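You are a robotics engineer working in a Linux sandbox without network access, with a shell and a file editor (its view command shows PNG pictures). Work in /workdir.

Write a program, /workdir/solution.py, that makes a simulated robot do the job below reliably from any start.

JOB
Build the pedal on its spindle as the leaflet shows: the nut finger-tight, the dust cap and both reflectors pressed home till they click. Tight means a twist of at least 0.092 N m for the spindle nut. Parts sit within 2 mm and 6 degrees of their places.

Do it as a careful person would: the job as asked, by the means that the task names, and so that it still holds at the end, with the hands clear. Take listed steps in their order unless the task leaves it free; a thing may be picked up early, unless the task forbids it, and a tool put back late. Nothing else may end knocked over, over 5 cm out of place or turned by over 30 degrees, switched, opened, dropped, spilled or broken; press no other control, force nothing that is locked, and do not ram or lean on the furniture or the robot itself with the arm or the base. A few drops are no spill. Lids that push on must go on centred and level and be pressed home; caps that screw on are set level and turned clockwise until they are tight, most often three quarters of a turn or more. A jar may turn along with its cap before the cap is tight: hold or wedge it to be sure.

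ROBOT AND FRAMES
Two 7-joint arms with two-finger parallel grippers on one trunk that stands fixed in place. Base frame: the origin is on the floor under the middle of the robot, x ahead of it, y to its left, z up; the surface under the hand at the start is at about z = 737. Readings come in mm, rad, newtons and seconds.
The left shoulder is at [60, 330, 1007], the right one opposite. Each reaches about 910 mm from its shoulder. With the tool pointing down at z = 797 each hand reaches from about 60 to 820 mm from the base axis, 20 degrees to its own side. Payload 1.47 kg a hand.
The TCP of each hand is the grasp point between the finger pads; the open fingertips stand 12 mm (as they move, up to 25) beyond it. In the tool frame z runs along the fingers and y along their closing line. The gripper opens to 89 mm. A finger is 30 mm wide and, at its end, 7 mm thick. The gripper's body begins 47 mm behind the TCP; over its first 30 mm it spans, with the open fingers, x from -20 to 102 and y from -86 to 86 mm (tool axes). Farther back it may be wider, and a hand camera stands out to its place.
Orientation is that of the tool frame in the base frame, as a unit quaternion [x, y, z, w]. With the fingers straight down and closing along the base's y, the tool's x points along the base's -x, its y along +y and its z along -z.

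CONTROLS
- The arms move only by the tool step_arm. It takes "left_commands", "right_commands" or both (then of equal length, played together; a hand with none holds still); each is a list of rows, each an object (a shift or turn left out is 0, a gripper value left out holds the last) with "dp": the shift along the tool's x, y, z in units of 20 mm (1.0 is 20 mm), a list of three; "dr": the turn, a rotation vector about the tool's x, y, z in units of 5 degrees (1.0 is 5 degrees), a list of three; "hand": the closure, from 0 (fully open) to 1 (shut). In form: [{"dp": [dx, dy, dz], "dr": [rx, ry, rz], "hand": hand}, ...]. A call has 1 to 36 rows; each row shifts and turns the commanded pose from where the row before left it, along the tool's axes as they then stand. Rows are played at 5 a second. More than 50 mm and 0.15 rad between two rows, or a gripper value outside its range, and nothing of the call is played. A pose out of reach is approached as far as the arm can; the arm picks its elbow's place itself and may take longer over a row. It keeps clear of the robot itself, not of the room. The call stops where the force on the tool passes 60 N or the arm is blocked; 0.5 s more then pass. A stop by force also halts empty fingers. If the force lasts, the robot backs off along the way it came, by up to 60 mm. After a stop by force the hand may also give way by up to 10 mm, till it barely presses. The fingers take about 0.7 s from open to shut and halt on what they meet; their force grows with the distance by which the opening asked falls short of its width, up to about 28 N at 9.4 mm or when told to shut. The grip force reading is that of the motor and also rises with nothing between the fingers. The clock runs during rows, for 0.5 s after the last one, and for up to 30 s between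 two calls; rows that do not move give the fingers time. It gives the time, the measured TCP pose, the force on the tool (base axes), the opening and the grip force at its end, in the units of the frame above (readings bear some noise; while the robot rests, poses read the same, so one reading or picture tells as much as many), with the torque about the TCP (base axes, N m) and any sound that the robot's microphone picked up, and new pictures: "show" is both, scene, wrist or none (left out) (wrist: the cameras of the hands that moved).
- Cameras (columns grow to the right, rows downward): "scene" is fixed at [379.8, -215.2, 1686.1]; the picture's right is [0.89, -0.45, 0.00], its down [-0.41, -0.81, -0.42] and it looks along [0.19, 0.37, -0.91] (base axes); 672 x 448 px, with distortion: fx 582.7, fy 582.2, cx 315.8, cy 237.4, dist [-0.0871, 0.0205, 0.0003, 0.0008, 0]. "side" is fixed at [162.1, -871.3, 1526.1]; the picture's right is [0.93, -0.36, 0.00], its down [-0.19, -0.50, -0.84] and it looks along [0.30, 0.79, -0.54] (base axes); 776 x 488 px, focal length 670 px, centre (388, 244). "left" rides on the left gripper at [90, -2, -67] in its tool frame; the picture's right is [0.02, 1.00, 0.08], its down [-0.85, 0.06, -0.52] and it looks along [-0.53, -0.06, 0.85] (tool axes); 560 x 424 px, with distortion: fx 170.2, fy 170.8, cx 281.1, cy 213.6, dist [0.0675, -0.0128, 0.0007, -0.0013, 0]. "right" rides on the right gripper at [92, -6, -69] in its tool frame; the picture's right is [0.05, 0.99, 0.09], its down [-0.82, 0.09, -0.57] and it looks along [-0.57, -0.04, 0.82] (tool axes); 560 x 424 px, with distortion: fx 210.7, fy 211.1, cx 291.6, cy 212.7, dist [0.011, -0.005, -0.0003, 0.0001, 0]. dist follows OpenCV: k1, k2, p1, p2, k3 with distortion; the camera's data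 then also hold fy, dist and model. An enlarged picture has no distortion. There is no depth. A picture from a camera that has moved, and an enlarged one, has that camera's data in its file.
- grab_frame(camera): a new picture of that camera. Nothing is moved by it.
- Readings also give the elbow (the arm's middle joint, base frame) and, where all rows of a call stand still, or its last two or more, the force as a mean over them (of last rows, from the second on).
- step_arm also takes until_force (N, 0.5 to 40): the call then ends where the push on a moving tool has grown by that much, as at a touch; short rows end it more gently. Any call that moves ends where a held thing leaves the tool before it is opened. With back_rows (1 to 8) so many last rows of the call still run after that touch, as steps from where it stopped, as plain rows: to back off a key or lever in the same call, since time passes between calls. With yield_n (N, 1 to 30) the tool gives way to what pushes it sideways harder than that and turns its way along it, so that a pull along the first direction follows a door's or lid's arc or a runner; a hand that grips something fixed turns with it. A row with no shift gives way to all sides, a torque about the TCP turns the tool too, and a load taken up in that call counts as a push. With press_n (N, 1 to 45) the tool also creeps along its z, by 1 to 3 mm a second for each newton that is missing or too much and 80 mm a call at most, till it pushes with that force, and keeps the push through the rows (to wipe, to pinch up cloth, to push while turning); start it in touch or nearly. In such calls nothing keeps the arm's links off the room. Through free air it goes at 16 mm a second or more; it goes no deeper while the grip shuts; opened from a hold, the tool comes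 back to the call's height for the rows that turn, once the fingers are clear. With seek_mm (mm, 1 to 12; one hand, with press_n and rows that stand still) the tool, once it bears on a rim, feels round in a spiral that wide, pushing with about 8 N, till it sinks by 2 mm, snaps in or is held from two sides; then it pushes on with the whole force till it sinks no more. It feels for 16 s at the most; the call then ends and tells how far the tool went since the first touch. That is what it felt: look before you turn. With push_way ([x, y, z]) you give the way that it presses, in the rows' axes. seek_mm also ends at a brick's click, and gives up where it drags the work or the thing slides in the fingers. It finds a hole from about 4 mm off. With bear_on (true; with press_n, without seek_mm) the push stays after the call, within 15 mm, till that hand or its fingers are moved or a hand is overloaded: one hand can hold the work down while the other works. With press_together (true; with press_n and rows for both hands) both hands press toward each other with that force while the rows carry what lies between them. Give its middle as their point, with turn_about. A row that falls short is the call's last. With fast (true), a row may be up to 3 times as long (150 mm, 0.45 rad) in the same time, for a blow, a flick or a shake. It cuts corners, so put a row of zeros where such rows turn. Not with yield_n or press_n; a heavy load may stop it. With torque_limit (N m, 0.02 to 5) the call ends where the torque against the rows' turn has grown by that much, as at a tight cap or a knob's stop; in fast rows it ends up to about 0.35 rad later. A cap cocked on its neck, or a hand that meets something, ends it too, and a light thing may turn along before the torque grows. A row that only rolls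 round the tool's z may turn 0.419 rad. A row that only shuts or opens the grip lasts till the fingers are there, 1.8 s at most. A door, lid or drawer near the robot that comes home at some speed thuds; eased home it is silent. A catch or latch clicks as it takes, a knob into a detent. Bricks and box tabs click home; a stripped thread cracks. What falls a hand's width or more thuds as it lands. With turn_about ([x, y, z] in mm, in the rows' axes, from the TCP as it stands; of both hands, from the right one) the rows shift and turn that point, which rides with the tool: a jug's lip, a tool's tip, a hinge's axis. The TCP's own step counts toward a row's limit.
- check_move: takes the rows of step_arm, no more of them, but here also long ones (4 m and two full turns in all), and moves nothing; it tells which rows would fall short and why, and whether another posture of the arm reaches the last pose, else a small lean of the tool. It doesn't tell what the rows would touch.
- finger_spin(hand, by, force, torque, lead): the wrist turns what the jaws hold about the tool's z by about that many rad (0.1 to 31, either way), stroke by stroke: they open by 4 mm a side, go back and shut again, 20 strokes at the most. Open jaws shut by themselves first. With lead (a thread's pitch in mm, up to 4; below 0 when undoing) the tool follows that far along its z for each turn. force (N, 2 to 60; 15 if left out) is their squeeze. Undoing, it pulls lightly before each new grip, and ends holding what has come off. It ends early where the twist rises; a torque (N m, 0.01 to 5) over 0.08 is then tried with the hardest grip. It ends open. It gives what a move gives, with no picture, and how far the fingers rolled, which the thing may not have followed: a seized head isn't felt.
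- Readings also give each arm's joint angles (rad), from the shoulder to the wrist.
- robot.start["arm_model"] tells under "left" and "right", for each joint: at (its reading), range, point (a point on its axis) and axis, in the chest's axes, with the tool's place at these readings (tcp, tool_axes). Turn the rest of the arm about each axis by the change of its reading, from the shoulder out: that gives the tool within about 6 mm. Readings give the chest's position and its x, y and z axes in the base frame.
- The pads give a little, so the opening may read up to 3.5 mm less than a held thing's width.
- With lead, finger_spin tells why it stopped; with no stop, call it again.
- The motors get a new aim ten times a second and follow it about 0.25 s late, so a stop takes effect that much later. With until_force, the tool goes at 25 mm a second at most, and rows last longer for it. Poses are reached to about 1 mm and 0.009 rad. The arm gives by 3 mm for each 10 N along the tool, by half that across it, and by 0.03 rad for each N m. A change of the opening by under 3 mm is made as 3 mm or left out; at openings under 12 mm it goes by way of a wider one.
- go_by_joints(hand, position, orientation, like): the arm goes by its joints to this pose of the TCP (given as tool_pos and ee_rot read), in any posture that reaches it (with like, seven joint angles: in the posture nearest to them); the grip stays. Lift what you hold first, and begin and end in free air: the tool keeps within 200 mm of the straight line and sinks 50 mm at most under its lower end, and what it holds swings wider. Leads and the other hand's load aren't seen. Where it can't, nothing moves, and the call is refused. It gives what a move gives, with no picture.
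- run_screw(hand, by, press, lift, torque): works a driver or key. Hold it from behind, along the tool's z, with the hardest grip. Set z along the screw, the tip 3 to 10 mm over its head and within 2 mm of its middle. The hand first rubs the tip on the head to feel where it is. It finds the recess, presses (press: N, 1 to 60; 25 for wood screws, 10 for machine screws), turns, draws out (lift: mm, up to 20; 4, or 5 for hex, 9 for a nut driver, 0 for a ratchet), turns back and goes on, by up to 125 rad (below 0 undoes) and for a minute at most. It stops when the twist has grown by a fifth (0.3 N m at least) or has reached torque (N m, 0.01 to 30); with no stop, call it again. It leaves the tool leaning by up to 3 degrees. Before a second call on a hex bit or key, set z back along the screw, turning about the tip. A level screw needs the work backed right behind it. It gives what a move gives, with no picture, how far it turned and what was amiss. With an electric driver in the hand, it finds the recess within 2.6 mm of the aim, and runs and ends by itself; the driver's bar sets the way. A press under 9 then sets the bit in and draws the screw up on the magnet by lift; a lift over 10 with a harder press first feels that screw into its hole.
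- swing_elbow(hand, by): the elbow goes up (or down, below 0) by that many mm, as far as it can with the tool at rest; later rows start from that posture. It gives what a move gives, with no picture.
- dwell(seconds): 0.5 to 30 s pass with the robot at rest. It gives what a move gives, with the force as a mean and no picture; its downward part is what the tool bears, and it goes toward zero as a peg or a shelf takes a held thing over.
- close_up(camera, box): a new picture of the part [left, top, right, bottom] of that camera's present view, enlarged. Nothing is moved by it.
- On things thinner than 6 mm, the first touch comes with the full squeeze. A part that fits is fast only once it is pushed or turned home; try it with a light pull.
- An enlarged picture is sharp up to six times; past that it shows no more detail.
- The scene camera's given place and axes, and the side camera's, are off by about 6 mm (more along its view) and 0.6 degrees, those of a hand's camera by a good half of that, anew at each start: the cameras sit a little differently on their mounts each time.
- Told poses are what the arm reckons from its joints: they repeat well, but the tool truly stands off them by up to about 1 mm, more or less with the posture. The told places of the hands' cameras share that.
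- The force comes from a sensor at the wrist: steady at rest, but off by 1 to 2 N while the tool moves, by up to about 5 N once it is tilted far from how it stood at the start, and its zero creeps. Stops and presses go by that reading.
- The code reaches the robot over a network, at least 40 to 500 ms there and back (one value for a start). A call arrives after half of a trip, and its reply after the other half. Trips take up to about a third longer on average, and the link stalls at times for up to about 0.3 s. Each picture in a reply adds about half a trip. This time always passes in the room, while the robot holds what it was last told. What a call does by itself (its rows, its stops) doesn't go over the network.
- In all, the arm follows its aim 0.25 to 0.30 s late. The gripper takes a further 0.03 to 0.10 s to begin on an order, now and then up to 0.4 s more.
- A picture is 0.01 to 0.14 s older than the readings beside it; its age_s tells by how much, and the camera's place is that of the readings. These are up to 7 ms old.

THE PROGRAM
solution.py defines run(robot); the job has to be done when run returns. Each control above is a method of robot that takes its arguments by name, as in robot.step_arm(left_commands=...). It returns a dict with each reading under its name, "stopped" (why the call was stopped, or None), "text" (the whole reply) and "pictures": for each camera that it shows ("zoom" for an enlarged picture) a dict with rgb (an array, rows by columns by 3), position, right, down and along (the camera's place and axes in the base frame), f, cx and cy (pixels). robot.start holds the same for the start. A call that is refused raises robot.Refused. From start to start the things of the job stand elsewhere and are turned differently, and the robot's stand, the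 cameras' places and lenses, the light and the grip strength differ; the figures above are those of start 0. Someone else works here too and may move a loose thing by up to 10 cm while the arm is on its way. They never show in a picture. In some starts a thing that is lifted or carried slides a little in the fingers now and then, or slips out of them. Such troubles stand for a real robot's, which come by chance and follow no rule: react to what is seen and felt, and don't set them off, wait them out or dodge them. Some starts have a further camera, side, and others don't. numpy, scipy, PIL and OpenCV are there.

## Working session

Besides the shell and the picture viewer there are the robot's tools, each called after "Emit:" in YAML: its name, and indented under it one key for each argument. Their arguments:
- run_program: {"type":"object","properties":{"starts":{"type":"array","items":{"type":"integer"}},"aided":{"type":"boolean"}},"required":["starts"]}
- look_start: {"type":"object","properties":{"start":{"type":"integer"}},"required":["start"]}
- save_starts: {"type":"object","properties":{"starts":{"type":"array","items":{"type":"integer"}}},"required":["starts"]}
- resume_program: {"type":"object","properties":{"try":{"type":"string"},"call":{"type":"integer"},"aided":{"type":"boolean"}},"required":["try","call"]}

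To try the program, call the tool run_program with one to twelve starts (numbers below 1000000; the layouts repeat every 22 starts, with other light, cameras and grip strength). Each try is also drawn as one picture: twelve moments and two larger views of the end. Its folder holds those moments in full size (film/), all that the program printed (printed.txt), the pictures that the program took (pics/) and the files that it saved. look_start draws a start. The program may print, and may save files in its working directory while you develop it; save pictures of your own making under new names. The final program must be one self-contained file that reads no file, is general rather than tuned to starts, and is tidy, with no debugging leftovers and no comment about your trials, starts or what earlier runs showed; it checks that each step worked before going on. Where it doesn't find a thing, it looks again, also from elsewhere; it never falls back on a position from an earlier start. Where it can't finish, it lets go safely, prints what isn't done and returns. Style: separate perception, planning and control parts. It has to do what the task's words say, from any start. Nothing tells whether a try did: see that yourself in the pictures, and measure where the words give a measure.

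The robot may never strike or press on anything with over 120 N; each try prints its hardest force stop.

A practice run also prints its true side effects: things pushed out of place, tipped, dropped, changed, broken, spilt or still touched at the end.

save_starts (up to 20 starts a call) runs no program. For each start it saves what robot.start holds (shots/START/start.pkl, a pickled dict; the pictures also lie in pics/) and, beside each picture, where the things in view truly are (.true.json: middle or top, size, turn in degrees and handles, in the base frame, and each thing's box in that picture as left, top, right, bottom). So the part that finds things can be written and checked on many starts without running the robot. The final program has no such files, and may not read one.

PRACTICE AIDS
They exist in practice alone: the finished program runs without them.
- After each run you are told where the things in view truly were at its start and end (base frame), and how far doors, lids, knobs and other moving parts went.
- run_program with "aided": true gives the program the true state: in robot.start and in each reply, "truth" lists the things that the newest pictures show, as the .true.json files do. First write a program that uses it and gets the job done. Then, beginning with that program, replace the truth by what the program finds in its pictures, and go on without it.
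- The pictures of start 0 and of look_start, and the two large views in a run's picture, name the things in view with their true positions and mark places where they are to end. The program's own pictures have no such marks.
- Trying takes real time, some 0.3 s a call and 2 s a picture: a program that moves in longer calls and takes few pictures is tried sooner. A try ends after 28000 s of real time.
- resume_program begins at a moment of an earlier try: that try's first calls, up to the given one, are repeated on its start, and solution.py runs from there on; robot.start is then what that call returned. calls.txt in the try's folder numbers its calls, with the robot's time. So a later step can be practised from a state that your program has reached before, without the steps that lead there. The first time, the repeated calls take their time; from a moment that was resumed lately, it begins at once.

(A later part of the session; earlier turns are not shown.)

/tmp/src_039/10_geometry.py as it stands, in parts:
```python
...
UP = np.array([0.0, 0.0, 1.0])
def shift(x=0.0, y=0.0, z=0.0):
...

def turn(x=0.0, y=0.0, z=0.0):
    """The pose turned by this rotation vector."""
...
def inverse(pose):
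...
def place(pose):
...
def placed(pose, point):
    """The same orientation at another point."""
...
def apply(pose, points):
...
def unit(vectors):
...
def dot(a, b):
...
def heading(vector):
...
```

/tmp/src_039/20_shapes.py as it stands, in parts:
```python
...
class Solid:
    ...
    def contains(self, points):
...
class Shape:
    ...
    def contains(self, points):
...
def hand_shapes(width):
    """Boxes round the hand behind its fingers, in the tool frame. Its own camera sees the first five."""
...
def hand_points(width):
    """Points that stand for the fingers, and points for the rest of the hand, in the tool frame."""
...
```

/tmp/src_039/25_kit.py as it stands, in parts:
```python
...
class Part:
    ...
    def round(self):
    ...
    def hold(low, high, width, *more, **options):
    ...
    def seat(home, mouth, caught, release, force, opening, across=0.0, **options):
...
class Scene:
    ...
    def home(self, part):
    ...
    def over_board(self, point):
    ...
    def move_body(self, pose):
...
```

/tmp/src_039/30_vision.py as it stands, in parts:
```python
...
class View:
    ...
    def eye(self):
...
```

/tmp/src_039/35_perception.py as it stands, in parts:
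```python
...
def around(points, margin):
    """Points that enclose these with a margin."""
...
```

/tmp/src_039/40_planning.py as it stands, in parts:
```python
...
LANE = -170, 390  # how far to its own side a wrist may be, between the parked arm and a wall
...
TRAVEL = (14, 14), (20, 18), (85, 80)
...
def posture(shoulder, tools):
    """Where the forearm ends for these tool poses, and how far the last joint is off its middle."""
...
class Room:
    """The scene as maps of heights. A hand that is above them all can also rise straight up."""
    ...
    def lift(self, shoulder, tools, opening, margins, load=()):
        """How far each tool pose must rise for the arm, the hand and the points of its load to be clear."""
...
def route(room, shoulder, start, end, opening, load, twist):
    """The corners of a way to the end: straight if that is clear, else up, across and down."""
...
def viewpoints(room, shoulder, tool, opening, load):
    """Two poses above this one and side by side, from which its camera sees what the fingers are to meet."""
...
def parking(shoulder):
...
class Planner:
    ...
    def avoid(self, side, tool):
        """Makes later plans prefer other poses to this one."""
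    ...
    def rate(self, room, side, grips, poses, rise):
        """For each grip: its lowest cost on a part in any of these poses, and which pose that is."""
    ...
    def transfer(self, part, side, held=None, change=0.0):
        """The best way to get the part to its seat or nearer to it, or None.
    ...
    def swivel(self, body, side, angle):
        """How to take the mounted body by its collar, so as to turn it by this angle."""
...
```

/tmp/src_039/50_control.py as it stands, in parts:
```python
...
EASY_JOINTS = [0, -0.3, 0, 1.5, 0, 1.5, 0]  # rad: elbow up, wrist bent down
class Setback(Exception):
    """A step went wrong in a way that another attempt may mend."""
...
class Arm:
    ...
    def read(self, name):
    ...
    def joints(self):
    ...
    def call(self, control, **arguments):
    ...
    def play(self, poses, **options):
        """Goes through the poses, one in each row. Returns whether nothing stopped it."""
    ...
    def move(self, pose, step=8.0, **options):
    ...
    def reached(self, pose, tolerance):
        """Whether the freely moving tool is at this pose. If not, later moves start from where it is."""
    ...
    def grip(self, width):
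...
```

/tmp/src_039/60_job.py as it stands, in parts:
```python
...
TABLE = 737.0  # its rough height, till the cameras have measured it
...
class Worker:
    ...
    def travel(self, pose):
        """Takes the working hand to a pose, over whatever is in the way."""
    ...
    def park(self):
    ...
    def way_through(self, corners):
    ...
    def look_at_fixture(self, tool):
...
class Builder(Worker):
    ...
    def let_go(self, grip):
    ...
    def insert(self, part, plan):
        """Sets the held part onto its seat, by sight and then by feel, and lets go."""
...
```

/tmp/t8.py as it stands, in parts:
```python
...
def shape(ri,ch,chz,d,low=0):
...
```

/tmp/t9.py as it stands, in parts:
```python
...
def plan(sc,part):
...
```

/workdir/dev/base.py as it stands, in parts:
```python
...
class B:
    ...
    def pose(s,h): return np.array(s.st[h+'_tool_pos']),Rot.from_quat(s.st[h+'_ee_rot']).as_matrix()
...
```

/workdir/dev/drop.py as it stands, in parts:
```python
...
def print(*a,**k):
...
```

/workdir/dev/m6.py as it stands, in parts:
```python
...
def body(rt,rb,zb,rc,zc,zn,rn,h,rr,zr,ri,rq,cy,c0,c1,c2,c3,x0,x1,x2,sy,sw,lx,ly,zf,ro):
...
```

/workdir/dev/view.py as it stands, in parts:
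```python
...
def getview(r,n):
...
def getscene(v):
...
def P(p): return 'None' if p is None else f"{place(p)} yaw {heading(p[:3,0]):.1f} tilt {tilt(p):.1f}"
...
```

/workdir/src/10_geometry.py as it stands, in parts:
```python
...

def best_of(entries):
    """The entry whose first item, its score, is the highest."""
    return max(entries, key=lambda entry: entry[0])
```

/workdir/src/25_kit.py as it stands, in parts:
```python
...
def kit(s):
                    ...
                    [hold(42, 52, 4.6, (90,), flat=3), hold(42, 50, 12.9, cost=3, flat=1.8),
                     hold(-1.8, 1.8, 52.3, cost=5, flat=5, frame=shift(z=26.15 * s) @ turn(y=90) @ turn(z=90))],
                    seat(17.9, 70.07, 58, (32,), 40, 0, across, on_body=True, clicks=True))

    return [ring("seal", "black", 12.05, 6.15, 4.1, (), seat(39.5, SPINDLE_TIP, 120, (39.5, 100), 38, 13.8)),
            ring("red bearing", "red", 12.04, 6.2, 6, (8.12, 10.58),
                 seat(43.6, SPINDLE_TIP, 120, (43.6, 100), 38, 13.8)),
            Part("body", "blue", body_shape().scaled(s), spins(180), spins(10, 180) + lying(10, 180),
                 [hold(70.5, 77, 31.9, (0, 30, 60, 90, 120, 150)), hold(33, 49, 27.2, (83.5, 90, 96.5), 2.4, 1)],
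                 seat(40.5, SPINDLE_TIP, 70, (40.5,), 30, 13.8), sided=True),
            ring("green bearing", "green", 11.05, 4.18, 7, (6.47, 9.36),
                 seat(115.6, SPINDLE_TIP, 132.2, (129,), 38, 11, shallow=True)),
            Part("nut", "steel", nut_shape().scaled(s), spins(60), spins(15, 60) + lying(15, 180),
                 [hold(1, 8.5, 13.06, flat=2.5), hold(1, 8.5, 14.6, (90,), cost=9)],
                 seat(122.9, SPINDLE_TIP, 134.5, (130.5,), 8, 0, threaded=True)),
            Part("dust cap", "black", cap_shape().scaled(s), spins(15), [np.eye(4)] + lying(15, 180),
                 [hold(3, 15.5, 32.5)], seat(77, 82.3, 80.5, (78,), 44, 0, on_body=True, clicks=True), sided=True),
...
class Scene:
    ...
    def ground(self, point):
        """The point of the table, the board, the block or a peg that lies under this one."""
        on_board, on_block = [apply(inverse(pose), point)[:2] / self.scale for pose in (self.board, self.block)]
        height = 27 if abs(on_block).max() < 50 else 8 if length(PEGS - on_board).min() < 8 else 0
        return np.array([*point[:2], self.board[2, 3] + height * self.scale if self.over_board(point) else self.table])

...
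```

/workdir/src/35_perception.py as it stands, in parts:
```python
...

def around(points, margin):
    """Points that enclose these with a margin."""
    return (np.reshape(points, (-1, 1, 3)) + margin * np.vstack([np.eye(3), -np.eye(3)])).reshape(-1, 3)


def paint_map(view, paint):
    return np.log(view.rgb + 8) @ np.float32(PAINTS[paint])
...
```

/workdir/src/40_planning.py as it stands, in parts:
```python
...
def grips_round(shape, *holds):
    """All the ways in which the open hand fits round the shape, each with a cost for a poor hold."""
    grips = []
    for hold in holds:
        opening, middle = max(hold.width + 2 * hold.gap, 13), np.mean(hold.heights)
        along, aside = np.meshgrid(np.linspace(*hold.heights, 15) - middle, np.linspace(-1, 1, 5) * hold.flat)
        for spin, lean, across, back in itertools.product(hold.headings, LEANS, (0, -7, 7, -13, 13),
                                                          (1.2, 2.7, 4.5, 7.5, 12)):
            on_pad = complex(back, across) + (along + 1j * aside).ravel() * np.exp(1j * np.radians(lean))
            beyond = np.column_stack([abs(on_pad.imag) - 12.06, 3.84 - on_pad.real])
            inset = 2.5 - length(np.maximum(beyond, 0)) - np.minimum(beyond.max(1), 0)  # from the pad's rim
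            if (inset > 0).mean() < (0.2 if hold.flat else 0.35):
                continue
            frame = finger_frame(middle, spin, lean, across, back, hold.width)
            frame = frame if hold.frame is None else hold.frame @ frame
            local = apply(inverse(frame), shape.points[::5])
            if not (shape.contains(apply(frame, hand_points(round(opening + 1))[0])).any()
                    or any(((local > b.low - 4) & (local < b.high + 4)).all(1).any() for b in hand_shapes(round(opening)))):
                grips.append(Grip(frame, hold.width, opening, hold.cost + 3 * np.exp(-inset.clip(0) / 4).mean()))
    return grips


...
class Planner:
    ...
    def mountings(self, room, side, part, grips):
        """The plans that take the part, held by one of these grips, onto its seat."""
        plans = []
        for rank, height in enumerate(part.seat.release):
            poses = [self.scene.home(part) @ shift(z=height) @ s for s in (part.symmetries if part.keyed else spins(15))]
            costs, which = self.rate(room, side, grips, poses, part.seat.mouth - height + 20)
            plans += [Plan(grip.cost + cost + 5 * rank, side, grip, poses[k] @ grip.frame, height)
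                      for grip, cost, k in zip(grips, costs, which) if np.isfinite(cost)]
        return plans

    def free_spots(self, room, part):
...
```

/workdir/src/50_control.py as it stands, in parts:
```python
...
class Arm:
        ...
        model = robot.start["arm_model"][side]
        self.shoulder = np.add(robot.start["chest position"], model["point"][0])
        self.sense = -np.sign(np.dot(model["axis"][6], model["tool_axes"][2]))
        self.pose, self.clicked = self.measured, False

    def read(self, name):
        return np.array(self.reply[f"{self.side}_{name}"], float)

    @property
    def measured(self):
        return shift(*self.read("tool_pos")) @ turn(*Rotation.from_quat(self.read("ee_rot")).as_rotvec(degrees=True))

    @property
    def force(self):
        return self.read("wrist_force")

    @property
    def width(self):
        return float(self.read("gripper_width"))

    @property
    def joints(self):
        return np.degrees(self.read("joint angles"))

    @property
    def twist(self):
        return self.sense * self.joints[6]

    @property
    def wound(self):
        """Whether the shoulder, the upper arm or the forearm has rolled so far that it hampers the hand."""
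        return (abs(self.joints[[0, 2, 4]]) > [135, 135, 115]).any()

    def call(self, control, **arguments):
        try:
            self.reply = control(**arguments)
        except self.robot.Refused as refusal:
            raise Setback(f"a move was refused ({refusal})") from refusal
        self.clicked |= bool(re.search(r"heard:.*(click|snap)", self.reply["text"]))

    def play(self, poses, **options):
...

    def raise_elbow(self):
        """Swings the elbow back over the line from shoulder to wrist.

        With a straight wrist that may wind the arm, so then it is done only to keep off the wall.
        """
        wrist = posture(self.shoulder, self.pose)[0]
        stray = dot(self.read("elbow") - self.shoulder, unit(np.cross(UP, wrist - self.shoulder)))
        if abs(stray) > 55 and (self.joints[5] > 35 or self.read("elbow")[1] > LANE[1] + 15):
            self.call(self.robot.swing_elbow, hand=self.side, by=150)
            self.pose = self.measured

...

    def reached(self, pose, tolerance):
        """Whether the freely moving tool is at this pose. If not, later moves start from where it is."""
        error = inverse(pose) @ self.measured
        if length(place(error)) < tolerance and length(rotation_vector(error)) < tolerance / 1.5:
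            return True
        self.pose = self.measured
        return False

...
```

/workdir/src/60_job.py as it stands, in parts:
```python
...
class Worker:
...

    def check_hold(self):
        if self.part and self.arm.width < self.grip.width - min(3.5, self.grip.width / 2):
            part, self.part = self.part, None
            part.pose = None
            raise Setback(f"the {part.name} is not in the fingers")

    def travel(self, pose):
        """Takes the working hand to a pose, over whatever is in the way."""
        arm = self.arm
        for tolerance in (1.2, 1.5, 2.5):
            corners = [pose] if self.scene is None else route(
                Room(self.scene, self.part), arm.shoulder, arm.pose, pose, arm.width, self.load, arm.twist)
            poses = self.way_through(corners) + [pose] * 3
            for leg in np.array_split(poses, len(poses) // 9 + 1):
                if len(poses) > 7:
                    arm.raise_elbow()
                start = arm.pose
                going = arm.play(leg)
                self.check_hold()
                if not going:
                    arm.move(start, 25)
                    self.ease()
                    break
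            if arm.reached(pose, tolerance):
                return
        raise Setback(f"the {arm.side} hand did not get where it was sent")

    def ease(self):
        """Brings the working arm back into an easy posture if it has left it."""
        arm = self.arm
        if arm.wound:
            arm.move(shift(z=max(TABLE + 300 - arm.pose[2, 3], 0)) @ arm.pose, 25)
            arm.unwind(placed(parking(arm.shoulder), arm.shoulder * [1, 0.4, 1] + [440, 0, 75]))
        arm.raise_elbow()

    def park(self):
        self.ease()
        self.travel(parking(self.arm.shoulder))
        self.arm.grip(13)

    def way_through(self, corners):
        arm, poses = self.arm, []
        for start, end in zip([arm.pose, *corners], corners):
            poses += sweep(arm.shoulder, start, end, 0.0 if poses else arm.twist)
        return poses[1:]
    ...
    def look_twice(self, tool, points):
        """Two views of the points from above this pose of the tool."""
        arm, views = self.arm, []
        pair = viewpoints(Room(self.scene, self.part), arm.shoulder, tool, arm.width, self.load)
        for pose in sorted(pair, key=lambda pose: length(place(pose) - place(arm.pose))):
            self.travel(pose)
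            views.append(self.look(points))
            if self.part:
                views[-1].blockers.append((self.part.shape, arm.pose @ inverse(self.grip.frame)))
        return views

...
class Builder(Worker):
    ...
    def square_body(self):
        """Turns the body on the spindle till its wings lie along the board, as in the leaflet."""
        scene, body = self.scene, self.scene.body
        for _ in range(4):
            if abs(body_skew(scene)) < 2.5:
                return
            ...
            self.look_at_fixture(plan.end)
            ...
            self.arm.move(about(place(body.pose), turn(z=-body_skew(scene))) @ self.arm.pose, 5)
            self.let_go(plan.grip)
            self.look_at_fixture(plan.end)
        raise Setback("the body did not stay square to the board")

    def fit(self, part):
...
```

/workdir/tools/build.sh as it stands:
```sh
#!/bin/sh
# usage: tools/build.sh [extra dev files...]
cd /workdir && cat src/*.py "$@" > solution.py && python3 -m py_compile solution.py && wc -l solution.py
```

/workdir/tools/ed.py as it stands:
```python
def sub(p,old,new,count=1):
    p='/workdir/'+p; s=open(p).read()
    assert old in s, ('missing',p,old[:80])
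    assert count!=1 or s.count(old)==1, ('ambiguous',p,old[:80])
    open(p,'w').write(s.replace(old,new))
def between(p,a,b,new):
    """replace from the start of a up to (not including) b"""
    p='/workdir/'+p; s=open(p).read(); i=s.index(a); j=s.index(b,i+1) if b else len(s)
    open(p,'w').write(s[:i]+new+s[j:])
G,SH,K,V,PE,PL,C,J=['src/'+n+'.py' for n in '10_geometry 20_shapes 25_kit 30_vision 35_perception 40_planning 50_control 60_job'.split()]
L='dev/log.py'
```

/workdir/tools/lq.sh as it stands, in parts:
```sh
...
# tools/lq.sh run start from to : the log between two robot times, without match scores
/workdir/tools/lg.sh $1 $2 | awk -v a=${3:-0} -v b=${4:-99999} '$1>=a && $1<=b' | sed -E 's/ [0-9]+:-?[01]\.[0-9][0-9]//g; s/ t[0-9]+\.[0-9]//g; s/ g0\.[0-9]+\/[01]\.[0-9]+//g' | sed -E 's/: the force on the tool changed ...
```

```bash
cd /workdir && cat > /tmp/e.py <<'EOF'
import sys; sys.path.insert(0,'/workdir/tools')
from ed import *
sub(PE,'''def around(points, margin):
    """Points that enclose these with a margin."""
    return (np.reshape(points, (-1, 1, 3)) + margin * np.vstack([np.eye(3), -np.eye(3)])).reshape(-1, 3)


''','')
sub(G,'''def best_of(entries):''','''def around(points, margin):
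    """Points that enclose these with a margin."""
    return (np.reshape(points, (-1, 1, 3)) + margin * np.vstack([np.eye(3), -np.eye(3)])).reshape(-1, 3)


def best_of(entries):''')
sub(K,'''        return np.array([*point[:2], self.board[2, 3] + height * self.scale if self.over_board(point) else self.table])''',
'''        raised = self.over_board(around(point, 3)).any()
        return np.array([*point[:2], self.board[2, 3] + height * self.scale if raised else self.table])''')
sub(K,'''[hold(70.5, 77, 31.9, (0, 30, 60, 90, 120, 150)), hold(33, 49, 27.2, (83.5, 90, 96.5), 2.4, 1)],''',
'''[hold(70.5, 77, 31.9, (0, -19, 19, -40, 40, -65, 65, 90)),
                  hold(33, 49, 27.2, (83.5, 90, 96.5), 2.4, 1)],''')
sub(PL,'''        opening, middle = max(hold.width + 2 * hold.gap, 13), np.mean(hold.heights)
''','''        opening, middle = max(hold.width + 2 * hold.gap, 13), np.mean(hold.heights)
        jaws = np.vstack([hand_points(round(width + 1))[0] for width in (opening, hold.width)])
        hand = hand_shapes(round(opening))
''')
sub(PL,'''            if not (shape.contains(apply(frame, hand_points(round(opening + 1))[0])).any()
                    or any(((local > b.low - 4) & (local < b.high + 4)).all(1).any() for b in hand_shapes(round(opening)))):''',
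'''            if not (shape.contains(apply(frame, jaws)).any()
                    or any(((local > piece.low - 4) & (local < piece.high + 4)).all(1).any() for piece in hand)):''')
sub(PL,'"""All the ways in which the open hand fits round the shape, each with a cost for a poor hold."""','"""All the ways in which the hand can close round the shape, each with a cost for a poor hold."""')
sub(PL,'''            costs, which = self.rate(room, side, grips, poses, part.seat.mouth - height + 20)
''','''            costs, which = self.rate(room, side, grips, poses, part.seat.mouth - height + 20)
            if part.seat.on_body:  # the body is as wide as the part, and may be in the way of the shut fingers
                shut = [replace(grip, opening=grip.width) for grip in grips]
                costs[np.isinf(self.rate(room, side, shut, poses, 0)[0])] = np.inf
''')
between(C,'    def raise_elbow(self):','    def reached(self','''    @property
    def elbow_astray(self):
        """Whether the elbow should be swung back over the line from shoulder to wrist.

        With a straight wrist that may wind the arm, so then it is done only to keep off the wall.
        """
        wrist = posture(self.shoulder, self.pose)[0]
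        stray = dot(self.read("elbow") - self.shoulder, unit(np.cross(UP, wrist - self.shoulder)))
        return abs(stray) > 55 and (self.joints[5] > 35 or self.read("elbow")[1] > LANE[1] + 15)

    def raise_elbow(self):
        self.call(self.robot.swing_elbow, hand=self.side, by=150)
        self.pose = self.measured

    def unwind(self, pose):
        """Goes to this pose by the joints, into an easy posture. Returns whether there was a way."""
        try:
            self.call(self.robot.go_by_joints, hand=self.side, position=place(pose).tolist(),
                      orientation=Rotation.from_matrix(pose[:3, :3]).as_quat().tolist(), like=EASY_JOINTS)
        except Setback:
            return False
        self.pose = self.measured
        return True

''')
between(J,'    def travel(self, pose):','    def park(self):','''    def travel(self, pose):
        """Takes the working hand to a pose, over whatever is in the way."""
        arm = self.arm
        for attempt, tolerance in enumerate((1.2, 1.5, 1.5, 2.5)):
            corners = [pose] if self.scene is None else route(
                self.room, arm.shoulder, arm.pose, pose, arm.width, self.load, arm.twist)
            poses = self.way_through(corners) + [pose] * 3
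            for leg in np.array_split(poses, len(poses) // 9 + 1):
                if len(poses) > 7:
                    self.mind_elbow()
                start = arm.pose
                going = arm.play(leg)
                self.check_hold()
                if not going:
                    arm.move(start, 25)
                    self.ease(afresh=attempt == 1)
                    break
            if arm.reached(pose, tolerance):
                return
        raise Setback(f"the {arm.side} hand did not get where it was sent")

    def mind_elbow(self):
        """Keeps the elbow up. The tool may waver as it swings, so that waits for free air."""
        arm = self.arm
        if arm.elbow_astray and (
                self.scene is None or self.room.lift(arm.shoulder, arm.pose[None], arm.width, TRAVEL, self.load) < 2):
            arm.raise_elbow()

    def ease(self, afresh=False):
        """Brings the working arm back into an easy posture if it has left it."""
        arm = self.arm
        if arm.wound or afresh:
            arm.move(shift(z=max(TABLE + 300 - arm.pose[2, 3], 0)) @ arm.pose, 25)
            any(arm.unwind(placed(parking(arm.shoulder), arm.shoulder * [1, aside, 1] + [ahead, 0, 75]))
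                for ahead, aside in ((440, 0.4), (360, 0.7), (500, 0.1)))
        self.mind_elbow()

''')
sub(J,'''    def check_hold(self):''','''    @property
    def room(self):
        return Room(self.scene, self.part)

    def check_hold(self):''')
sub(J,'viewpoints(Room(self.scene, self.part),','viewpoints(self.room,')
sub(J,'''            self.let_go(plan.grip)
            self.look_at_fixture(plan.end)
''','''            self.let_go(plan.grip)
            self.planner.avoid(self.arm.side, plan.end)
            self.look_at_fixture(plan.end)
''')
EOF
python3 /tmp/e.py && tools/build.sh dev/log.py && cat dev/view.py | head -50
```

```text
2269 solution.py
import sys,glob,pickle,time,os
os.environ['OMP_NUM_THREADS']='1'
exec(''.join(open(f).read() for f in sorted(glob.glob('/workdir/src/*.py'))))
from PIL import Image
np.set_printoptions(precision=2,suppress=True,linewidth=200)
def rundir(r):
    """'22/50' -> runs/022_start50"""
    a,b=r.split('/'); return glob.glob(f'/workdir/runs/{int(a):03d}_*start{b}')[0]
def getview(r,n):
    d=pickle.load(open(f'{rundir(r)}/v{n:03d}.pkl','rb'))
    rgb=cv2.imdecode(d['jpg'],1); tool=d['tool']
    bl=fingers(tool,d['width'])+[(s,tool) for s in hand_shapes(round(d['width']))[:5]]
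    v=View(dict(rgb=rgb,f=d['f'],cx=d['c'][0]+.5,cy=d['c'][1]+.5),d['pose'],bl); v.n=n; v.d=d; v.tool=tool
    return v
def getscene(v):
    s=v.d['scene']; sc=Scene(s['block'],s['scale']); sc.leaflet=s['leaflet']; sc.board=s.get('board',s['block'])
    for p,(pose,m) in zip(sc.parts,s['parts']): p.pose=pose; p.mounted=m
    return sc
def overlay(v,items,size=None,text=''):
    im=v.rgb.astype(np.uint8).copy()
    for sh,pose in items:
        for p in Trace(v,sh,pose).drawn()[1]: cv2.circle(im,tuple(np.round(p*16).astype(int)),14,(0,255,0),-1,cv2.LINE_AA,4)
    if size: im=cv2.resize(im,(size,size*3//4),interpolation=cv2.INTER_AREA)
    cv2.putText(im,f'v{v.n} {text}',(4,14),0,.45,(255,255,0),1,cv2.LINE_AA)
    return im
def sheet(ims,cols,out='/tmp/a.png'):
    ims=list(ims)
    while len(ims)%cols: ims.append(ims[0]*0)
    Image.fromarray(np.vstack([np.hstack(ims[i:i+cols]) for i in range(0,len(ims),cols)])).save(out)
def P(p): return 'None' if p is None else f"{place(p)} yaw {heading(p[:3,0]):.1f} tilt {tilt(p):.1f}"
if __name__=='__main__':
    # view.py cols width run/start:n,n,n ...   (negative n: no overlay)
    cols,size=int(sys.argv[1]),int(sys.argv[2]); ims=[]
    for a in sys.argv[3:]:
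        r,ns=a.split(':'); F=pickle.load(open(rundir(r)+'/fits.pkl','rb'))
        for n in map(int,ns.split(',')):
            v=getview(r,abs(n)); items=[]; t=''
            if n>0 and v.d['scene']:
                sc=getscene(v); S={p.name:p.shape for p in sc.parts}; S['block']=sc.block_shape
                for k,(pose,s) in F.get(n,{}).items(): items.append((S[k],pose)); t+=f' {k[:6]} {s:.2f}'
            ims.append(overlay(v,items,size,t))
    sheet(ims,cols)
```

```bash
cd /workdir && nproc && cat > dev/plancheck.py <<'EOF'
exec(open('/workdir/dev/view.py').read().split("if __name__")[0])
from multiprocessing import Pool
def T(P): return f"f{heading(np.cross(UP,P[:3,1])*-1):.0f} l{np.degrees(np.arcsin(P[2,0])):.0f}"
SH={'left':np.array([60,330,1007.]),'right':np.array([60,-330,1007.])}
def job(r):
    for n in range(10,60):
        v=getview(r,n)
        if v.d['held']: break
    sc=getscene(v); pl=Planner(sc,SH); out=[r]
    for part in sc.parts:
        if part.pose is not None and part.name in('body','dust cap','first reflector','second reflector'):
            t=time.time(); p=pl.transfer(part,'left')
            out.append(f"{part.name[:4]} "+('None' if p is None else f"{p.side[0]} {p.cost:.1f} {T(p.end)} h{p.height and round(p.height)} z{place(inverse(p.grip.frame))[2]:.0f}")+f" {time.time()-t:.0f}s")
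        part.pose=sc.home(part)@(turn(z=90) if part is sc.body else np.eye(4)); part.mounted=part.seated=True
        if part.name in('body','second reflector'):
            c=[]
            for a in(-88,-60,-30,-8,8,30,60,88):
                b=sc.body.pose; sc.move_body(b@turn(z=a)); p=pl.swivel(sc.body,'left',-a); sc.move_body(b)
                c.append('None' if p is None else f'{p.cost:.1f}')
            out.append('sw '+' '.join(c))
    return ' | '.join(out)
if __name__=='__main__':
    with Pool(4) as p:
        for o in p.imap(job,sys.argv[1:]): print(o,flush=True)
EOF
timeout 560 python3 dev/plancheck.py 39/97 39/112 39/113 39/114 39/115 39/116 39/117 39/118 39/121 39/123 38/110 38/111 38/122 38/124 38/125 38/127
```

```text
2
39/97 | body l 1.4 f146 l5 h0.0 z85 14s | sw 1.7 2.1 1.7 1.5 1.3 1.2 1.1 1.1 | dust l 51.9 f165 l15 hNone z15 6s | firs r 3.4 f180 l5 h13 z63 2s | seco r 3.8 f180 l10 h13 z63 1s | sw 3.3 3.7 3.3 3.1 2.9 2.8 2.7 2.7
39/112 | body l 1.6 f145 l10 h0.0 z88 14s | sw 1.9 2.3 1.9 1.7 1.6 1.5 1.4 1.4 | dust r 1.0 f-151 l5 h1 z26 2s | firs r 3.5 f179 l15 h14 z64 1s | seco r 3.6 f179 l15 h14 z64 1s | sw 3.3 3.9 3.4 3.2 3.1 3.0 2.9 2.9
39/113 | body r 1.2 f-153 l-0 h0.0 z85 17s | sw 2.3 1.9 1.6 1.5 1.4 1.4 1.2 1.2 | dust r 3.6 f-142 l10 h1 z26 2s | firs r 3.3 f-172 l10 h13 z63 2s | seco r 3.4 f-172 l5 h13 z63 1s | sw 4.0 3.5 3.2 3.1 3.0 2.9 2.9 2.9
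39/114 | body l 3.6 f147 l15 h0.0 z92 14s | sw 1.6 2.0 1.6 1.4 1.3 1.2 1.2 1.1 | dust None 7s | firs r 3.0 f177 l-0 h14 z62 1s | seco r 3.3 f177 l5 h14 z65 1s | sw 3.2 3.5 3.1 2.9 2.9 2.8 2.7 2.7
39/115 | body r 1.4 f-138 l10 h0.0 z84 14s | sw 1.2 1.4 1.3 1.2 1.1 1.0 1.0 1.0 | dust r 1.0 f-149 l5 h1 z26 2s | firs r 3.6 f-179 l15 h13 z62 2s | seco r 3.6 f-179 l15 h13 z62 2s | sw 2.9 3.1 3.0 2.9 2.8 2.7 2.7 2.6
39/116 | body l 1.0 f168 l-0 h0.0 z87 15s | sw 1.2 1.4 1.5 1.3 1.3 1.2 1.1 1.0 | dust l 1.1 f153 l5 h1 z26 2s | firs l 3.7 f-177 l10 h13 z64 1s | seco l 3.1 f-177 l-0 h13 z62 2s | sw 2.8 3.0 3.1 2.9 2.9 2.8 2.7 2.6
39/117 | body r 1.3 f-160 l10 h0.0 z87 14s | sw 2.9 2.9 2.5 2.0 1.9 1.7 1.6 1.4 | dust r 1.3 f-149 l-0 h1 z26 3s | firs r 3.4 f-179 l10 h14 z65 2s | seco r 3.2 f-179 l5 h14 z65 1s | sw 4.6 5.0 3.9 3.6 3.4 3.2 3.1 3.1
39/118 | body r 1.8 f-176 l15 h0.0 z87 14s | sw 2.7 2.7 2.2 1.9 1.7 1.6 1.6 1.6 | dust r 1.1 f-161 l5 h1 z26 3s | firs r 3.1 f-176 l10 h14 z69 1s | seco r 2.8 f-176 l-0 h14 z63 2s | sw 4.9 4.2 3.6 3.3 3.2 3.1 3.0 3.0
39/121 | body r 2.1 f-135 l15 h0.0 z86 15s | sw 1.2 1.3 1.5 1.5 1.4 1.2 1.1 1.1 | dust r 1.0 f-154 l-0 h1 z26 3s | firs r 3.8 f161 l10 h14 z64 2s | seco r 3.2 f161 l-0 h14 z62 2s | sw 2.8 2.9 3.1 3.0 2.9 2.8 2.7 2.7
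39/123 | body l 18.6 f90 l-0 hNone z13 24s | sw 1.4 1.5 1.5 1.4 1.3 1.2 1.1 1.1 | dust r 2.6 f-142 l15 h1 z31 3s | firs r 3.2 f173 l-0 h14 z63 2s | seco r 3.1 f173 l-0 h14 z63 2s | sw 2.9 3.0 3.0 2.9 2.8 2.7 2.7 2.6
38/110 | body r 11.5 f-153 l60 h0.0 z44 13s | sw 1.5 1.5 1.4 1.3 1.2 1.2 1.1 1.1 | dust l 1.0 f156 l-0 h1 z26 2s | firs r 3.5 f-174 l10 h14 z67 2s | seco r 3.3 f-174 l-0 h14 z63 1s | sw 3.0 3.1 2.9 2.8 2.7 2.7 2.6 2.6
38/111 | body l 1.2 f152 l5 h0.0 z90 15s | sw 1.4 1.7 1.9 1.6 1.5 1.4 1.2 1.2 | dust l 1.1 f171 l-0 h1 z26 3s | firs r 3.5 f171 l15 h14 z65 1s | seco r 3.2 f171 l10 h14 z69 2s | sw 2.9 3.2 3.4 3.1 3.0 2.8 2.7 2.7
38/122 | body l 2.1 f149 l15 h0.0 z87 15s | sw 1.3 1.4 1.6 1.4 1.3 1.2 1.1 1.1 | dust r 1.0 f-147 l-0 h1 z26 2s | firs r 3.5 f168 l10 h14 z65 1s | seco r 2.9 f168 l-0 h14 z63 2s | sw 2.8 3.0 3.1 3.0 2.9 2.8 2.7 2.6
38/124 | body l 1.1 f155 l5 h0.0 z85 15s | sw 1.7 1.6 1.4 1.2 1.2 1.2 1.1 1.1 | dust r 5.4 f-156 l30 h1 z27 1s | firs r 3.5 f-171 l15 h13 z62 1s | seco r 3.3 f-171 l10 h13 z63 1s | sw 3.3 3.1 2.9 2.8 2.8 2.7 2.7 2.7
38/125 | body l 1.6 f142 l10 h0.0 z89 16s | sw 2.3 2.2 1.8 1.7 1.6 1.5 1.4 1.4 | dust r 1.0 f-147 l5 h1 z26 3s | firs r 3.1 f-177 l10 h14 z69 1s | seco r 3.0 f-177 l5 h14 z64 1s | sw 3.7 3.6 3.2 3.1 3.0 2.9 2.8 2.9
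38/127 | body r 1.3 f-151 l5 h0.0 z88 16s | sw 2.3 2.9 2.9 2.9 2.4 2.0 1.9 1.7 | dust r 1.2 f168 l5 h1 z26 1s | firs r 3.4 f168 l10 h14 z65 1s | seco r 3.5 f168 l10 h14 z65 1s | sw 3.7 4.7 2.7 4.3 3.8 3.5 3.3 3.2
```

```bash
cd /workdir && tools/build.sh dev/log.py && grep -n "def mind_elbow" solution.py
```

```text
2269 solution.py
1760:    def mind_elbow(self):
```

Emit:
run_program:
  starts: [97,114,134,135,137,138,139,140,143,145,126,128]

```text
start 97: the program ran to its end; ended at 1553 s after 1074 calls; force stops 0; side effects: none; picture: runs/040_start97/film.png
truly, at the start (base frame, mm): pedal seal middle [590.0, 109.0, 752.0], turned 96.0 degrees; red sealed bearing middle [589.0, -162.0, 753.0], turned -89.0 degrees; pedal body middle [669.0, 207.0, 769.0], turned -129.0 degrees; green sealed bearing middle [655.0, 108.0, 753.0], turned -89.0 degrees; spindle nut middle [504.0, 134.0, 735.0], turned -42.0 degrees; dust cap middle [850.0, 65.0, 745.0], turned 137.0 degrees; pedal reflector middle [738.0, -100.0, 766.0], turned -94.0 degrees; pedal reflector middle [732.0, -189.0, 766.0], turned 83.0 degrees; scrap tray middle [808.0, -721.0, 744.0], turned -87.0 degrees; rusty bearing middle [798.0, -826.0, 755.0], turned 93.0 degrees
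truly, at the end (base frame, mm): pedal seal middle [643.0, -28.0, 781.0], turned 34.0 degrees; red sealed bearing middle [643.0, -28.0, 786.0], turned -70.0 degrees; pedal body middle [643.0, -28.0, 819.0], turned 90.0 degrees; green sealed bearing middle [643.0, -27.0, 854.0], turned -86.0 degrees; spindle nut middle [643.0, -28.0, 861.0], turned 92.0 degrees; dust cap middle [643.0, -28.0, 862.0], turned -95.0 degrees; pedal reflector middle [643.0, 11.0, 821.0], turned -90.0 degrees; pedal reflector middle [643.0, -67.0, 822.0], turned 89.0 degrees
seal: fitted
red bearing: fitted
body: fitted
green bearing: fitted
nut: fitted
dust cap: the dust cap is not in the fingers
dust cap: fitted
first reflector: fitted
second reflector: it did not go on
second reflector: it did not go on
second reflector: it could not be taken from where it was last seen
second reflector: fitted
real 1990 cpu 195 views 146 elbow 381.9

start 114: the program ran to its end; ended at 1401 s after 835 calls; force stops 0; side effects: none; picture: runs/040_start114/film.png
truly, at the start (base frame, mm): pedal seal middle [573.0, 102.0, 755.0], turned 98.0 degrees; red sealed bearing middle [642.0, 99.0, 756.0], turned 65.0 degrees; pedal body middle [788.0, 149.0, 774.0], turned -96.0 degrees; green sealed bearing middle [559.0, -178.0, 757.0], turned 89.0 degrees; spindle nut middle [648.0, -135.0, 750.0], turned -100.0 degrees; dust cap middle [644.0, 140.0, 756.0], turned 137.0 degrees; pedal reflector middle [730.0, -159.0, 771.0], turned 82.0 degrees; pedal reflector middle [716.0, -207.0, 771.0], turned 113.0 degrees; spindle block middle [619.0, -41.0, 810.0], turned -93.0 degrees; pedal board middle [647.0, -42.0, 747.0], turned -93.0 degrees
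truly, at the end (base frame, mm): pedal seal middle [622.0, -40.0, 786.0], turned 110.0 degrees; red sealed bearing middle [622.0, -40.0, 791.0], turned 52.0 degrees; pedal body middle [622.0, -40.0, 825.0], turned -94.0 degrees; green sealed bearing middle [622.0, -40.0, 861.0], turned 97.0 degrees; spindle nut middle [621.0, -40.0, 869.0], turned 144.0 degrees; dust cap middle [622.0, -40.0, 869.0], turned 111.0 degrees; pedal reflector middle [619.0, -80.0, 827.0], turned 86.0 degrees; pedal reflector middle [624.0, 0.0, 828.0], turned 87.0 degrees
seal: fitted
red bearing: fitted
body: fitted
green bearing: fitted
nut: fitted
dust cap: fitted
first reflector: fitted
second reflector: fitted
real 1683 cpu 151 views 101 elbow 372.0

start 134: the program ran to its end; ended at 1300 s after 747 calls; force stops 0; side effects: none; picture: runs/040_start134/film.png
truly, at the start (base frame, mm): pedal seal middle [673.0, 142.0, 758.0], turned 71.0 degrees; red sealed bearing middle [606.0, 143.0, 759.0], turned -91.0 degrees; pedal body middle [616.0, 237.0, 777.0], turned -144.0 degrees; green sealed bearing middle [603.0, -141.0, 760.0], turned 87.0 degrees; spindle nut middle [518.0, 87.0, 741.0], turned 93.0 degrees; dust cap middle [516.0, 159.0, 747.0], turned 60.0 degrees; pedal reflector middle [754.0, -126.0, 774.0], turned 80.0 degrees; pedal reflector middle [759.0, -168.0, 774.0], turned 72.0 degrees
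truly, at the end (base frame, mm): pedal seal middle [658.0, 1.0, 790.0], turned 49.0 degrees; red sealed bearing middle [658.0, 2.0, 795.0], turned -118.0 degrees; pedal body middle [658.0, 2.0, 829.0], turned 77.0 degrees; green sealed bearing middle [658.0, 2.0, 866.0], turned 85.0 degrees; spindle nut middle [658.0, 1.0, 874.0], turned 96.0 degrees; dust cap middle [658.0, 2.0, 875.0], turned 49.0 degrees; pedal reflector middle [667.0, 42.0, 832.0], turned 77.0 degrees; pedal reflector middle [649.0, -38.0, 832.0], turned 76.0 degrees
seal: fitted
red bearing: fitted
body: fitted
green bearing: fitted
nut: fitted
dust cap: fitted
first reflector: fitted
second reflector: fitted
real 1521 cpu 153 views 101 elbow 460.1

start 135: the program ran to its end; ended at 1644 s after 870 calls; force stops 0; side effects: none; picture: runs/040_start135/film.png
truly, at the start (base frame, mm): pedal seal middle [550.0, 58.0, 757.0], turned 88.0 degrees; red sealed bearing middle [616.0, 65.0, 758.0], turned -98.0 degrees; pedal body middle [475.0, 119.0, 774.0], turned 156.0 degrees; green sealed bearing middle [586.0, -210.0, 758.0], turned -65.0 degrees; spindle nut middle [674.0, 19.0, 752.0], turned -121.0 degrees; dust cap middle [721.0, -54.0, 757.0], turned -51.0 degrees; pedal reflector middle [723.0, -135.0, 772.0], turned 88.0 degrees; pedal reflector middle [750.0, -214.0, 772.0], turned 86.0 degrees; spindle block middle [619.0, -69.0, 809.0], turned -82.0 degrees; pedal board middle [647.0, -66.0, 748.0], turned -82.0 degrees
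truly, at the end (base frame, mm): pedal seal middle [634.0, -61.0, 787.0], turned 72.0 degrees; red sealed bearing middle [634.0, -61.0, 791.0], turned -128.0 degrees; pedal body middle [634.0, -60.0, 824.0], turned 85.0 degrees; green sealed bearing middle [634.0, -61.0, 859.0], turned -74.0 degrees; spindle nut middle [634.0, -61.0, 867.0], turned 84.0 degrees; dust cap middle [634.0, -61.0, 867.0], turned -22.0 degrees; pedal reflector middle [631.0, -99.0, 827.0], turned 85.0 degrees; pedal reflector middle [637.0, -22.0, 827.0], turned 85.0 degrees
seal: fitted
red bearing: fitted
body: fitted
green bearing: fitted
nut: fitted
dust cap: fitted
first reflector: fitted
second reflector: fitted
real 1778 cpu 161 views 111 elbow 368.1

start 137: the program ran to its end; ended at 1186 s after 788 calls; force stops 0; side effects: none; picture: runs/040_start137/film.png
truly, at the start (base frame, mm): pedal seal middle [571.0, -69.0, 769.0], turned 76.0 degrees; red sealed bearing middle [565.0, 199.0, 770.0], turned 70.0 degrees; pedal body middle [738.0, -156.0, 787.0], turned -108.0 degrees; green sealed bearing middle [630.0, 201.0, 770.0], turned 90.0 degrees; spindle nut middle [614.0, 226.0, 764.0], turned -61.0 degrees; dust cap middle [632.0, -151.0, 758.0], turned 67.0 degrees; pedal reflector middle [718.0, -38.0, 784.0], turned 97.0 degrees; pedal reflector middle [724.0, -69.0, 784.0], turned 91.0 degrees; spindle block middle [619.0, 66.0, 821.0], turned -89.0 degrees; pedal board middle [647.0, 67.0, 761.0], turned -89.0 degrees
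truly, at the end (base frame, mm): pedal seal middle [621.0, 66.0, 799.0], turned 92.0 degrees; red sealed bearing middle [621.0, 66.0, 803.0], turned 83.0 degrees; pedal body middle [621.0, 66.0, 836.0], turned -91.0 degrees; green sealed bearing middle [620.0, 66.0, 870.0], turned 99.0 degrees; spindle nut middle [621.0, 66.0, 878.0], turned -141.0 degrees; dust cap middle [621.0, 66.0, 879.0], turned 92.0 degrees; pedal reflector middle [621.0, 104.0, 839.0], turned 89.0 degrees; pedal reflector middle [620.0, 27.0, 838.0], turned 89.0 degrees
seal: fitted
red bearing: fitted
body: fitted
green bearing: fitted
nut: fitted
dust cap: fitted
first reflector: fitted
second reflector: fitted
real 1511 cpu 188 views 109 elbow 407.1

start 138: the program ran to its end; ended at 1173 s after 779 calls; force stops 0; side effects: none; picture: runs/040_start138/film.png
truly, at the start (base frame, mm): pedal seal middle [556.0, 37.0, 770.0], turned -82.0 degrees; red sealed bearing middle [540.0, 311.0, 771.0], turned -85.0 degrees; pedal body middle [602.0, 357.0, 799.0], turned 7.0 degrees; green sealed bearing middle [605.0, 315.0, 772.0], turned 107.0 degrees; spindle nut middle [668.0, 47.0, 765.0], turned -36.0 degrees; dust cap middle [743.0, 286.0, 771.0], turned 77.0 degrees; pedal reflector middle [693.0, 83.0, 785.0], turned 94.0 degrees; pedal reflector middle [693.0, 34.0, 785.0], turned 107.0 degrees; spindle block middle [600.0, 177.0, 824.0], turned -87.0 degrees; pedal board middle [628.0, 179.0, 762.0], turned -87.0 degrees
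truly, at the end (base frame, mm): pedal seal middle [602.0, 177.0, 800.0], turned -80.0 degrees; red sealed bearing middle [602.0, 177.0, 805.0], turned 28.0 degrees; pedal body middle [602.0, 176.0, 838.0], turned -94.0 degrees; green sealed bearing middle [602.0, 177.0, 874.0], turned 80.0 degrees; spindle nut middle [602.0, 177.0, 882.0], turned 41.0 degrees; dust cap middle [602.0, 177.0, 882.0], turned 84.0 degrees; pedal reflector middle [605.0, 216.0, 841.0], turned 86.0 degrees; pedal reflector middle [599.0, 137.0, 841.0], turned 86.0 degrees; spindle block middle [602.0, 177.0, 824.0], turned -97.0 degrees; pedal board middle [630.0, 178.0, 762.0], turned -87.0 degrees
seal: fitted
red bearing: fitted
body: fitted
green bearing: fitted
nut: fitted
dust cap: fitted
first reflector: fitted
second reflector: fitted
real 1378 cpu 165 views 111 elbow 472.0

start 139: the program ran to its end; ended at 1207 s after 781 calls; force stops 0; side effects: none; picture: runs/040_start139/film.png
truly, at the start (base frame, mm): pedal seal middle [587.0, 75.0, 770.0], turned 107.0 degrees; red sealed bearing middle [590.0, -205.0, 771.0], turned -80.0 degrees; pedal body middle [559.0, 157.0, 788.0], turned 24.0 degrees; green sealed bearing middle [654.0, 76.0, 771.0], turned -71.0 degrees; spindle nut middle [634.0, -289.0, 753.0], turned -50.0 degrees; dust cap middle [514.0, -107.0, 759.0], turned 66.0 degrees; pedal reflector middle [727.0, -168.0, 785.0], turned 93.0 degrees; pedal reflector middle [745.0, -223.0, 785.0], turned -78.0 degrees; spindle block middle [642.0, -64.0, 824.0], turned -89.0 degrees; pedal board middle [670.0, -64.0, 761.0], turned -89.0 degrees
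truly, at the end (base frame, mm): pedal seal middle [643.0, -64.0, 801.0], turned 144.0 degrees; red sealed bearing middle [643.0, -64.0, 805.0], turned -119.0 degrees; pedal body middle [643.0, -63.0, 839.0], turned 88.0 degrees; green sealed bearing middle [643.0, -63.0, 875.0], turned -36.0 degrees; spindle nut middle [643.0, -64.0, 884.0], turned -18.0 degrees; dust cap middle [643.0, -64.0, 884.0], turned 126.0 degrees; pedal reflector middle [642.0, -104.0, 842.0], turned 88.0 degrees; pedal reflector middle [644.0, -23.0, 842.0], turned -91.0 degrees
seal: fitted
red bearing: fitted
body: fitted
green bearing: fitted
nut: fitted
dust cap: fitted
first reflector: fitted
second reflector: fitted
real 1467 cpu 170 views 111 elbow 360.9

start 140: the program ran to its end; ended at 1538 s after 951 calls; force stops 0; side effects: none; picture: runs/040_start140/film.png
truly, at the start (base frame, mm): pedal seal middle [576.0, -236.0, 756.0], turned -101.0 degrees; red sealed bearing middle [555.0, 50.0, 757.0], turned -77.0 degrees; pedal body middle [746.0, -18.0, 787.0], turned 32.0 degrees; green sealed bearing middle [624.0, 55.0, 758.0], turned -79.0 degrees; spindle nut middle [487.0, -139.0, 739.0], turned 74.0 degrees; dust cap middle [524.0, -29.0, 757.0], turned -19.0 degrees; pedal reflector middle [751.0, -160.0, 772.0], turned 110.0 degrees; pedal reflector middle [722.0, -211.0, 772.0], turned 110.0 degrees; spindle block middle [620.0, -90.0, 812.0], turned -86.0 degrees; pedal board middle [649.0, -87.0, 747.0], turned -86.0 degrees
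truly, at the end (base frame, mm): pedal seal middle [622.0, -88.0, 788.0], turned -107.0 degrees; red sealed bearing middle [622.0, -88.0, 793.0], turned -141.0 degrees; pedal body middle [621.0, -88.0, 828.0], turned 82.0 degrees; green sealed bearing middle [621.0, -88.0, 865.0], turned -47.0 degrees; spindle nut middle [621.0, -88.0, 873.0], turned -122.0 degrees; dust cap middle [621.0, -88.0, 874.0], turned -5.0 degrees; pedal reflector middle [627.0, -47.0, 831.0], turned 83.0 degrees; pedal reflector middle [616.0, -129.0, 831.0], turned 84.0 degrees
seal: fitted
red bearing: fitted
body: the spindle did not show where it was
body: fitted
green bearing: fitted
nut: fitted
dust cap: fitted
first reflector: fitted
second reflector: fitted
real 1794 cpu 187 views 118 elbow 326.1

start 143: the program ran to its end; ended at 1764 s after 980 calls; force stops 0; side effects: none; picture: runs/040_start143/film.png
truly, at the start (base frame, mm): pedal seal middle [508.0, -100.0, 769.0], turned 90.0 degrees; red sealed bearing middle [600.0, 169.0, 770.0], turned 83.0 degrees; pedal body middle [696.0, -64.0, 799.0], turned 113.0 degrees; green sealed bearing middle [663.0, 147.0, 770.0], turned 63.0 degrees; spindle nut middle [766.0, 86.0, 763.0], turned 81.0 degrees; dust cap middle [488.0, 128.0, 758.0], turned 150.0 degrees; pedal reflector middle [653.0, -119.0, 784.0], turned 70.0 degrees; pedal reflector middle [641.0, -142.0, 784.0], turned 81.0 degrees; spindle block middle [604.0, 18.0, 824.0], turned -109.0 degrees; pedal board middle [632.0, 8.0, 760.0], turned -109.0 degrees
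truly, at the end (base frame, mm): pedal seal middle [607.0, 19.0, 800.0], turned 66.0 degrees; red sealed bearing middle [608.0, 19.0, 805.0], turned 84.0 degrees; pedal body middle [608.0, 19.0, 839.0], turned 73.0 degrees; green sealed bearing middle [608.0, 19.0, 875.0], turned 45.0 degrees; spindle nut middle [608.0, 19.0, 884.0], turned -47.0 degrees; dust cap middle [608.0, 19.0, 884.0], turned 142.0 degrees; pedal reflector middle [620.0, 58.0, 842.0], turned 73.0 degrees; pedal reflector middle [595.0, -20.0, 842.0], turned 72.0 degrees
seal: fitted
red bearing: fitted
body: fitted
green bearing: fitted
nut: it could not be taken from where it was last seen
nut: it could not be taken from where it was last seen
nut: fitted
dust cap: fitted
first reflector: fitted
second reflector: fitted
real 1860 cpu 188 views 139 elbow 364.2

start 145: the program ran to its end; ended at 1274 s after 839 calls; force stops 0; side effects: none; picture: runs/040_start145/film.png
truly, at the start (base frame, mm): pedal seal middle [561.0, 174.0, 756.0], turned -97.0 degrees; red sealed bearing middle [527.0, -110.0, 757.0], turned -80.0 degrees; pedal body middle [762.0, 249.0, 751.0], turned 116.0 degrees; green sealed bearing middle [630.0, 166.0, 757.0], turned -74.0 degrees; spindle nut middle [782.0, 21.0, 739.0], turned -115.0 degrees; dust cap middle [547.0, 119.0, 756.0], turned 20.0 degrees; pedal reflector middle [692.0, -76.0, 772.0], turned 76.0 degrees; pedal reflector middle [677.0, -108.0, 772.0], turned 65.0 degrees; spindle block middle [598.0, 26.0, 812.0], turned -97.0 degrees; pedal board middle [627.0, 22.0, 747.0], turned -97.0 degrees
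truly, at the end (base frame, mm): pedal seal middle [599.0, 26.0, 787.0], turned -118.0 degrees; red sealed bearing middle [599.0, 26.0, 792.0], turned -75.0 degrees; pedal body middle [599.0, 26.0, 827.0], turned 83.0 degrees; green sealed bearing middle [599.0, 27.0, 864.0], turned -72.0 degrees; spindle nut middle [599.0, 26.0, 873.0], turned 8.0 degrees; dust cap middle [599.0, 26.0, 873.0], turned 54.0 degrees; pedal reflector middle [594.0, -15.0, 830.0], turned 81.0 degrees; pedal reflector middle [604.0, 67.0, 830.0], turned 84.0 degrees
seal: fitted
red bearing: fitted
body: fitted
green bearing: fitted
nut: fitted
dust cap: fitted
first reflector: fitted
second reflector: fitted
real 1501 cpu 192 views 113 elbow 443.0

start 126: the program ran to its end; ended at 1211 s after 757 calls; force stops 0; side effects: none; picture: runs/040_start126/film.png
truly, at the start (base frame, mm): pedal seal middle [586.0, -199.0, 763.0], turned -93.0 degrees; red sealed bearing middle [545.0, 82.0, 764.0], turned -103.0 degrees; pedal body middle [559.0, 191.0, 781.0], turned 94.0 degrees; green sealed bearing middle [614.0, 92.0, 764.0], turned 112.0 degrees; spindle nut middle [700.0, -178.0, 757.0], turned -158.0 degrees; dust cap middle [527.0, 12.0, 763.0], turned 105.0 degrees; pedal reflector middle [739.0, -119.0, 778.0], turned 97.0 degrees; pedal reflector middle [756.0, -159.0, 778.0], turned 115.0 degrees; spindle block middle [619.0, -51.0, 818.0], turned -82.0 degrees; pedal board middle [648.0, -46.0, 754.0], turned -82.0 degrees
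truly, at the end (base frame, mm): pedal seal middle [621.0, -50.0, 794.0], turned -92.0 degrees; red sealed bearing middle [621.0, -50.0, 799.0], turned -144.0 degrees; pedal body middle [620.0, -50.0, 833.0], turned 99.0 degrees; green sealed bearing middle [621.0, -50.0, 870.0], turned 122.0 degrees; spindle nut middle [620.0, -50.0, 878.0], turned -78.0 degrees; dust cap middle [620.0, -50.0, 879.0], turned 103.0 degrees; pedal reflector middle [626.0, -91.0, 836.0], turned 99.0 degrees; pedal reflector middle [614.0, -10.0, 836.0], turned 99.0 degrees
seal: fitted
red bearing: fitted
body: fitted
green bearing: fitted
nut: fitted
dust cap: fitted
first reflector: fitted
second reflector: fitted
real 1396 cpu 157 views 112 elbow 378.9

start 128: the program ran to its end; ended at 1499 s after 829 calls; force stops 0; side effects: none; picture: runs/040_start128/film.png
truly, at the start (base frame, mm): pedal seal middle [602.0, 231.0, 756.0], turned -93.0 degrees; red sealed bearing middle [564.0, -43.0, 757.0], turned 113.0 degrees; pedal body middle [791.0, 227.0, 785.0], turned -101.0 degrees; green sealed bearing middle [667.0, 222.0, 757.0], turned 83.0 degrees; spindle nut middle [639.0, 184.0, 751.0], turned -137.0 degrees; dust cap middle [576.0, -147.0, 745.0], turned 58.0 degrees; pedal reflector middle [707.0, -45.0, 771.0], turned -107.0 degrees; pedal reflector middle [713.0, -87.0, 771.0], turned 93.0 degrees; spindle block middle [635.0, 87.0, 810.0], turned -98.0 degrees; pedal board middle [663.0, 83.0, 747.0], turned -98.0 degrees
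truly, at the end (base frame, mm): pedal seal middle [638.0, 86.0, 786.0], turned -104.0 degrees; red sealed bearing middle [638.0, 86.0, 791.0], turned 130.0 degrees; pedal body middle [638.0, 86.0, 825.0], turned -97.0 degrees; green sealed bearing middle [638.0, 86.0, 860.0], turned 110.0 degrees; spindle nut middle [638.0, 86.0, 869.0], turned 90.0 degrees; dust cap middle [639.0, 86.0, 869.0], turned 83.0 degrees; pedal reflector middle [633.0, 46.0, 828.0], turned -99.0 degrees; pedal reflector middle [644.0, 125.0, 828.0], turned 83.0 degrees
seal: fitted
red bearing: fitted
body: fitted
green bearing: fitted
nut: fitted
dust cap: it could not be taken from where it was last seen
dust cap: fitted
first reflector: fitted
second reflector: fitted
real 1695 cpu 157 views 112 elbow 549.9
```

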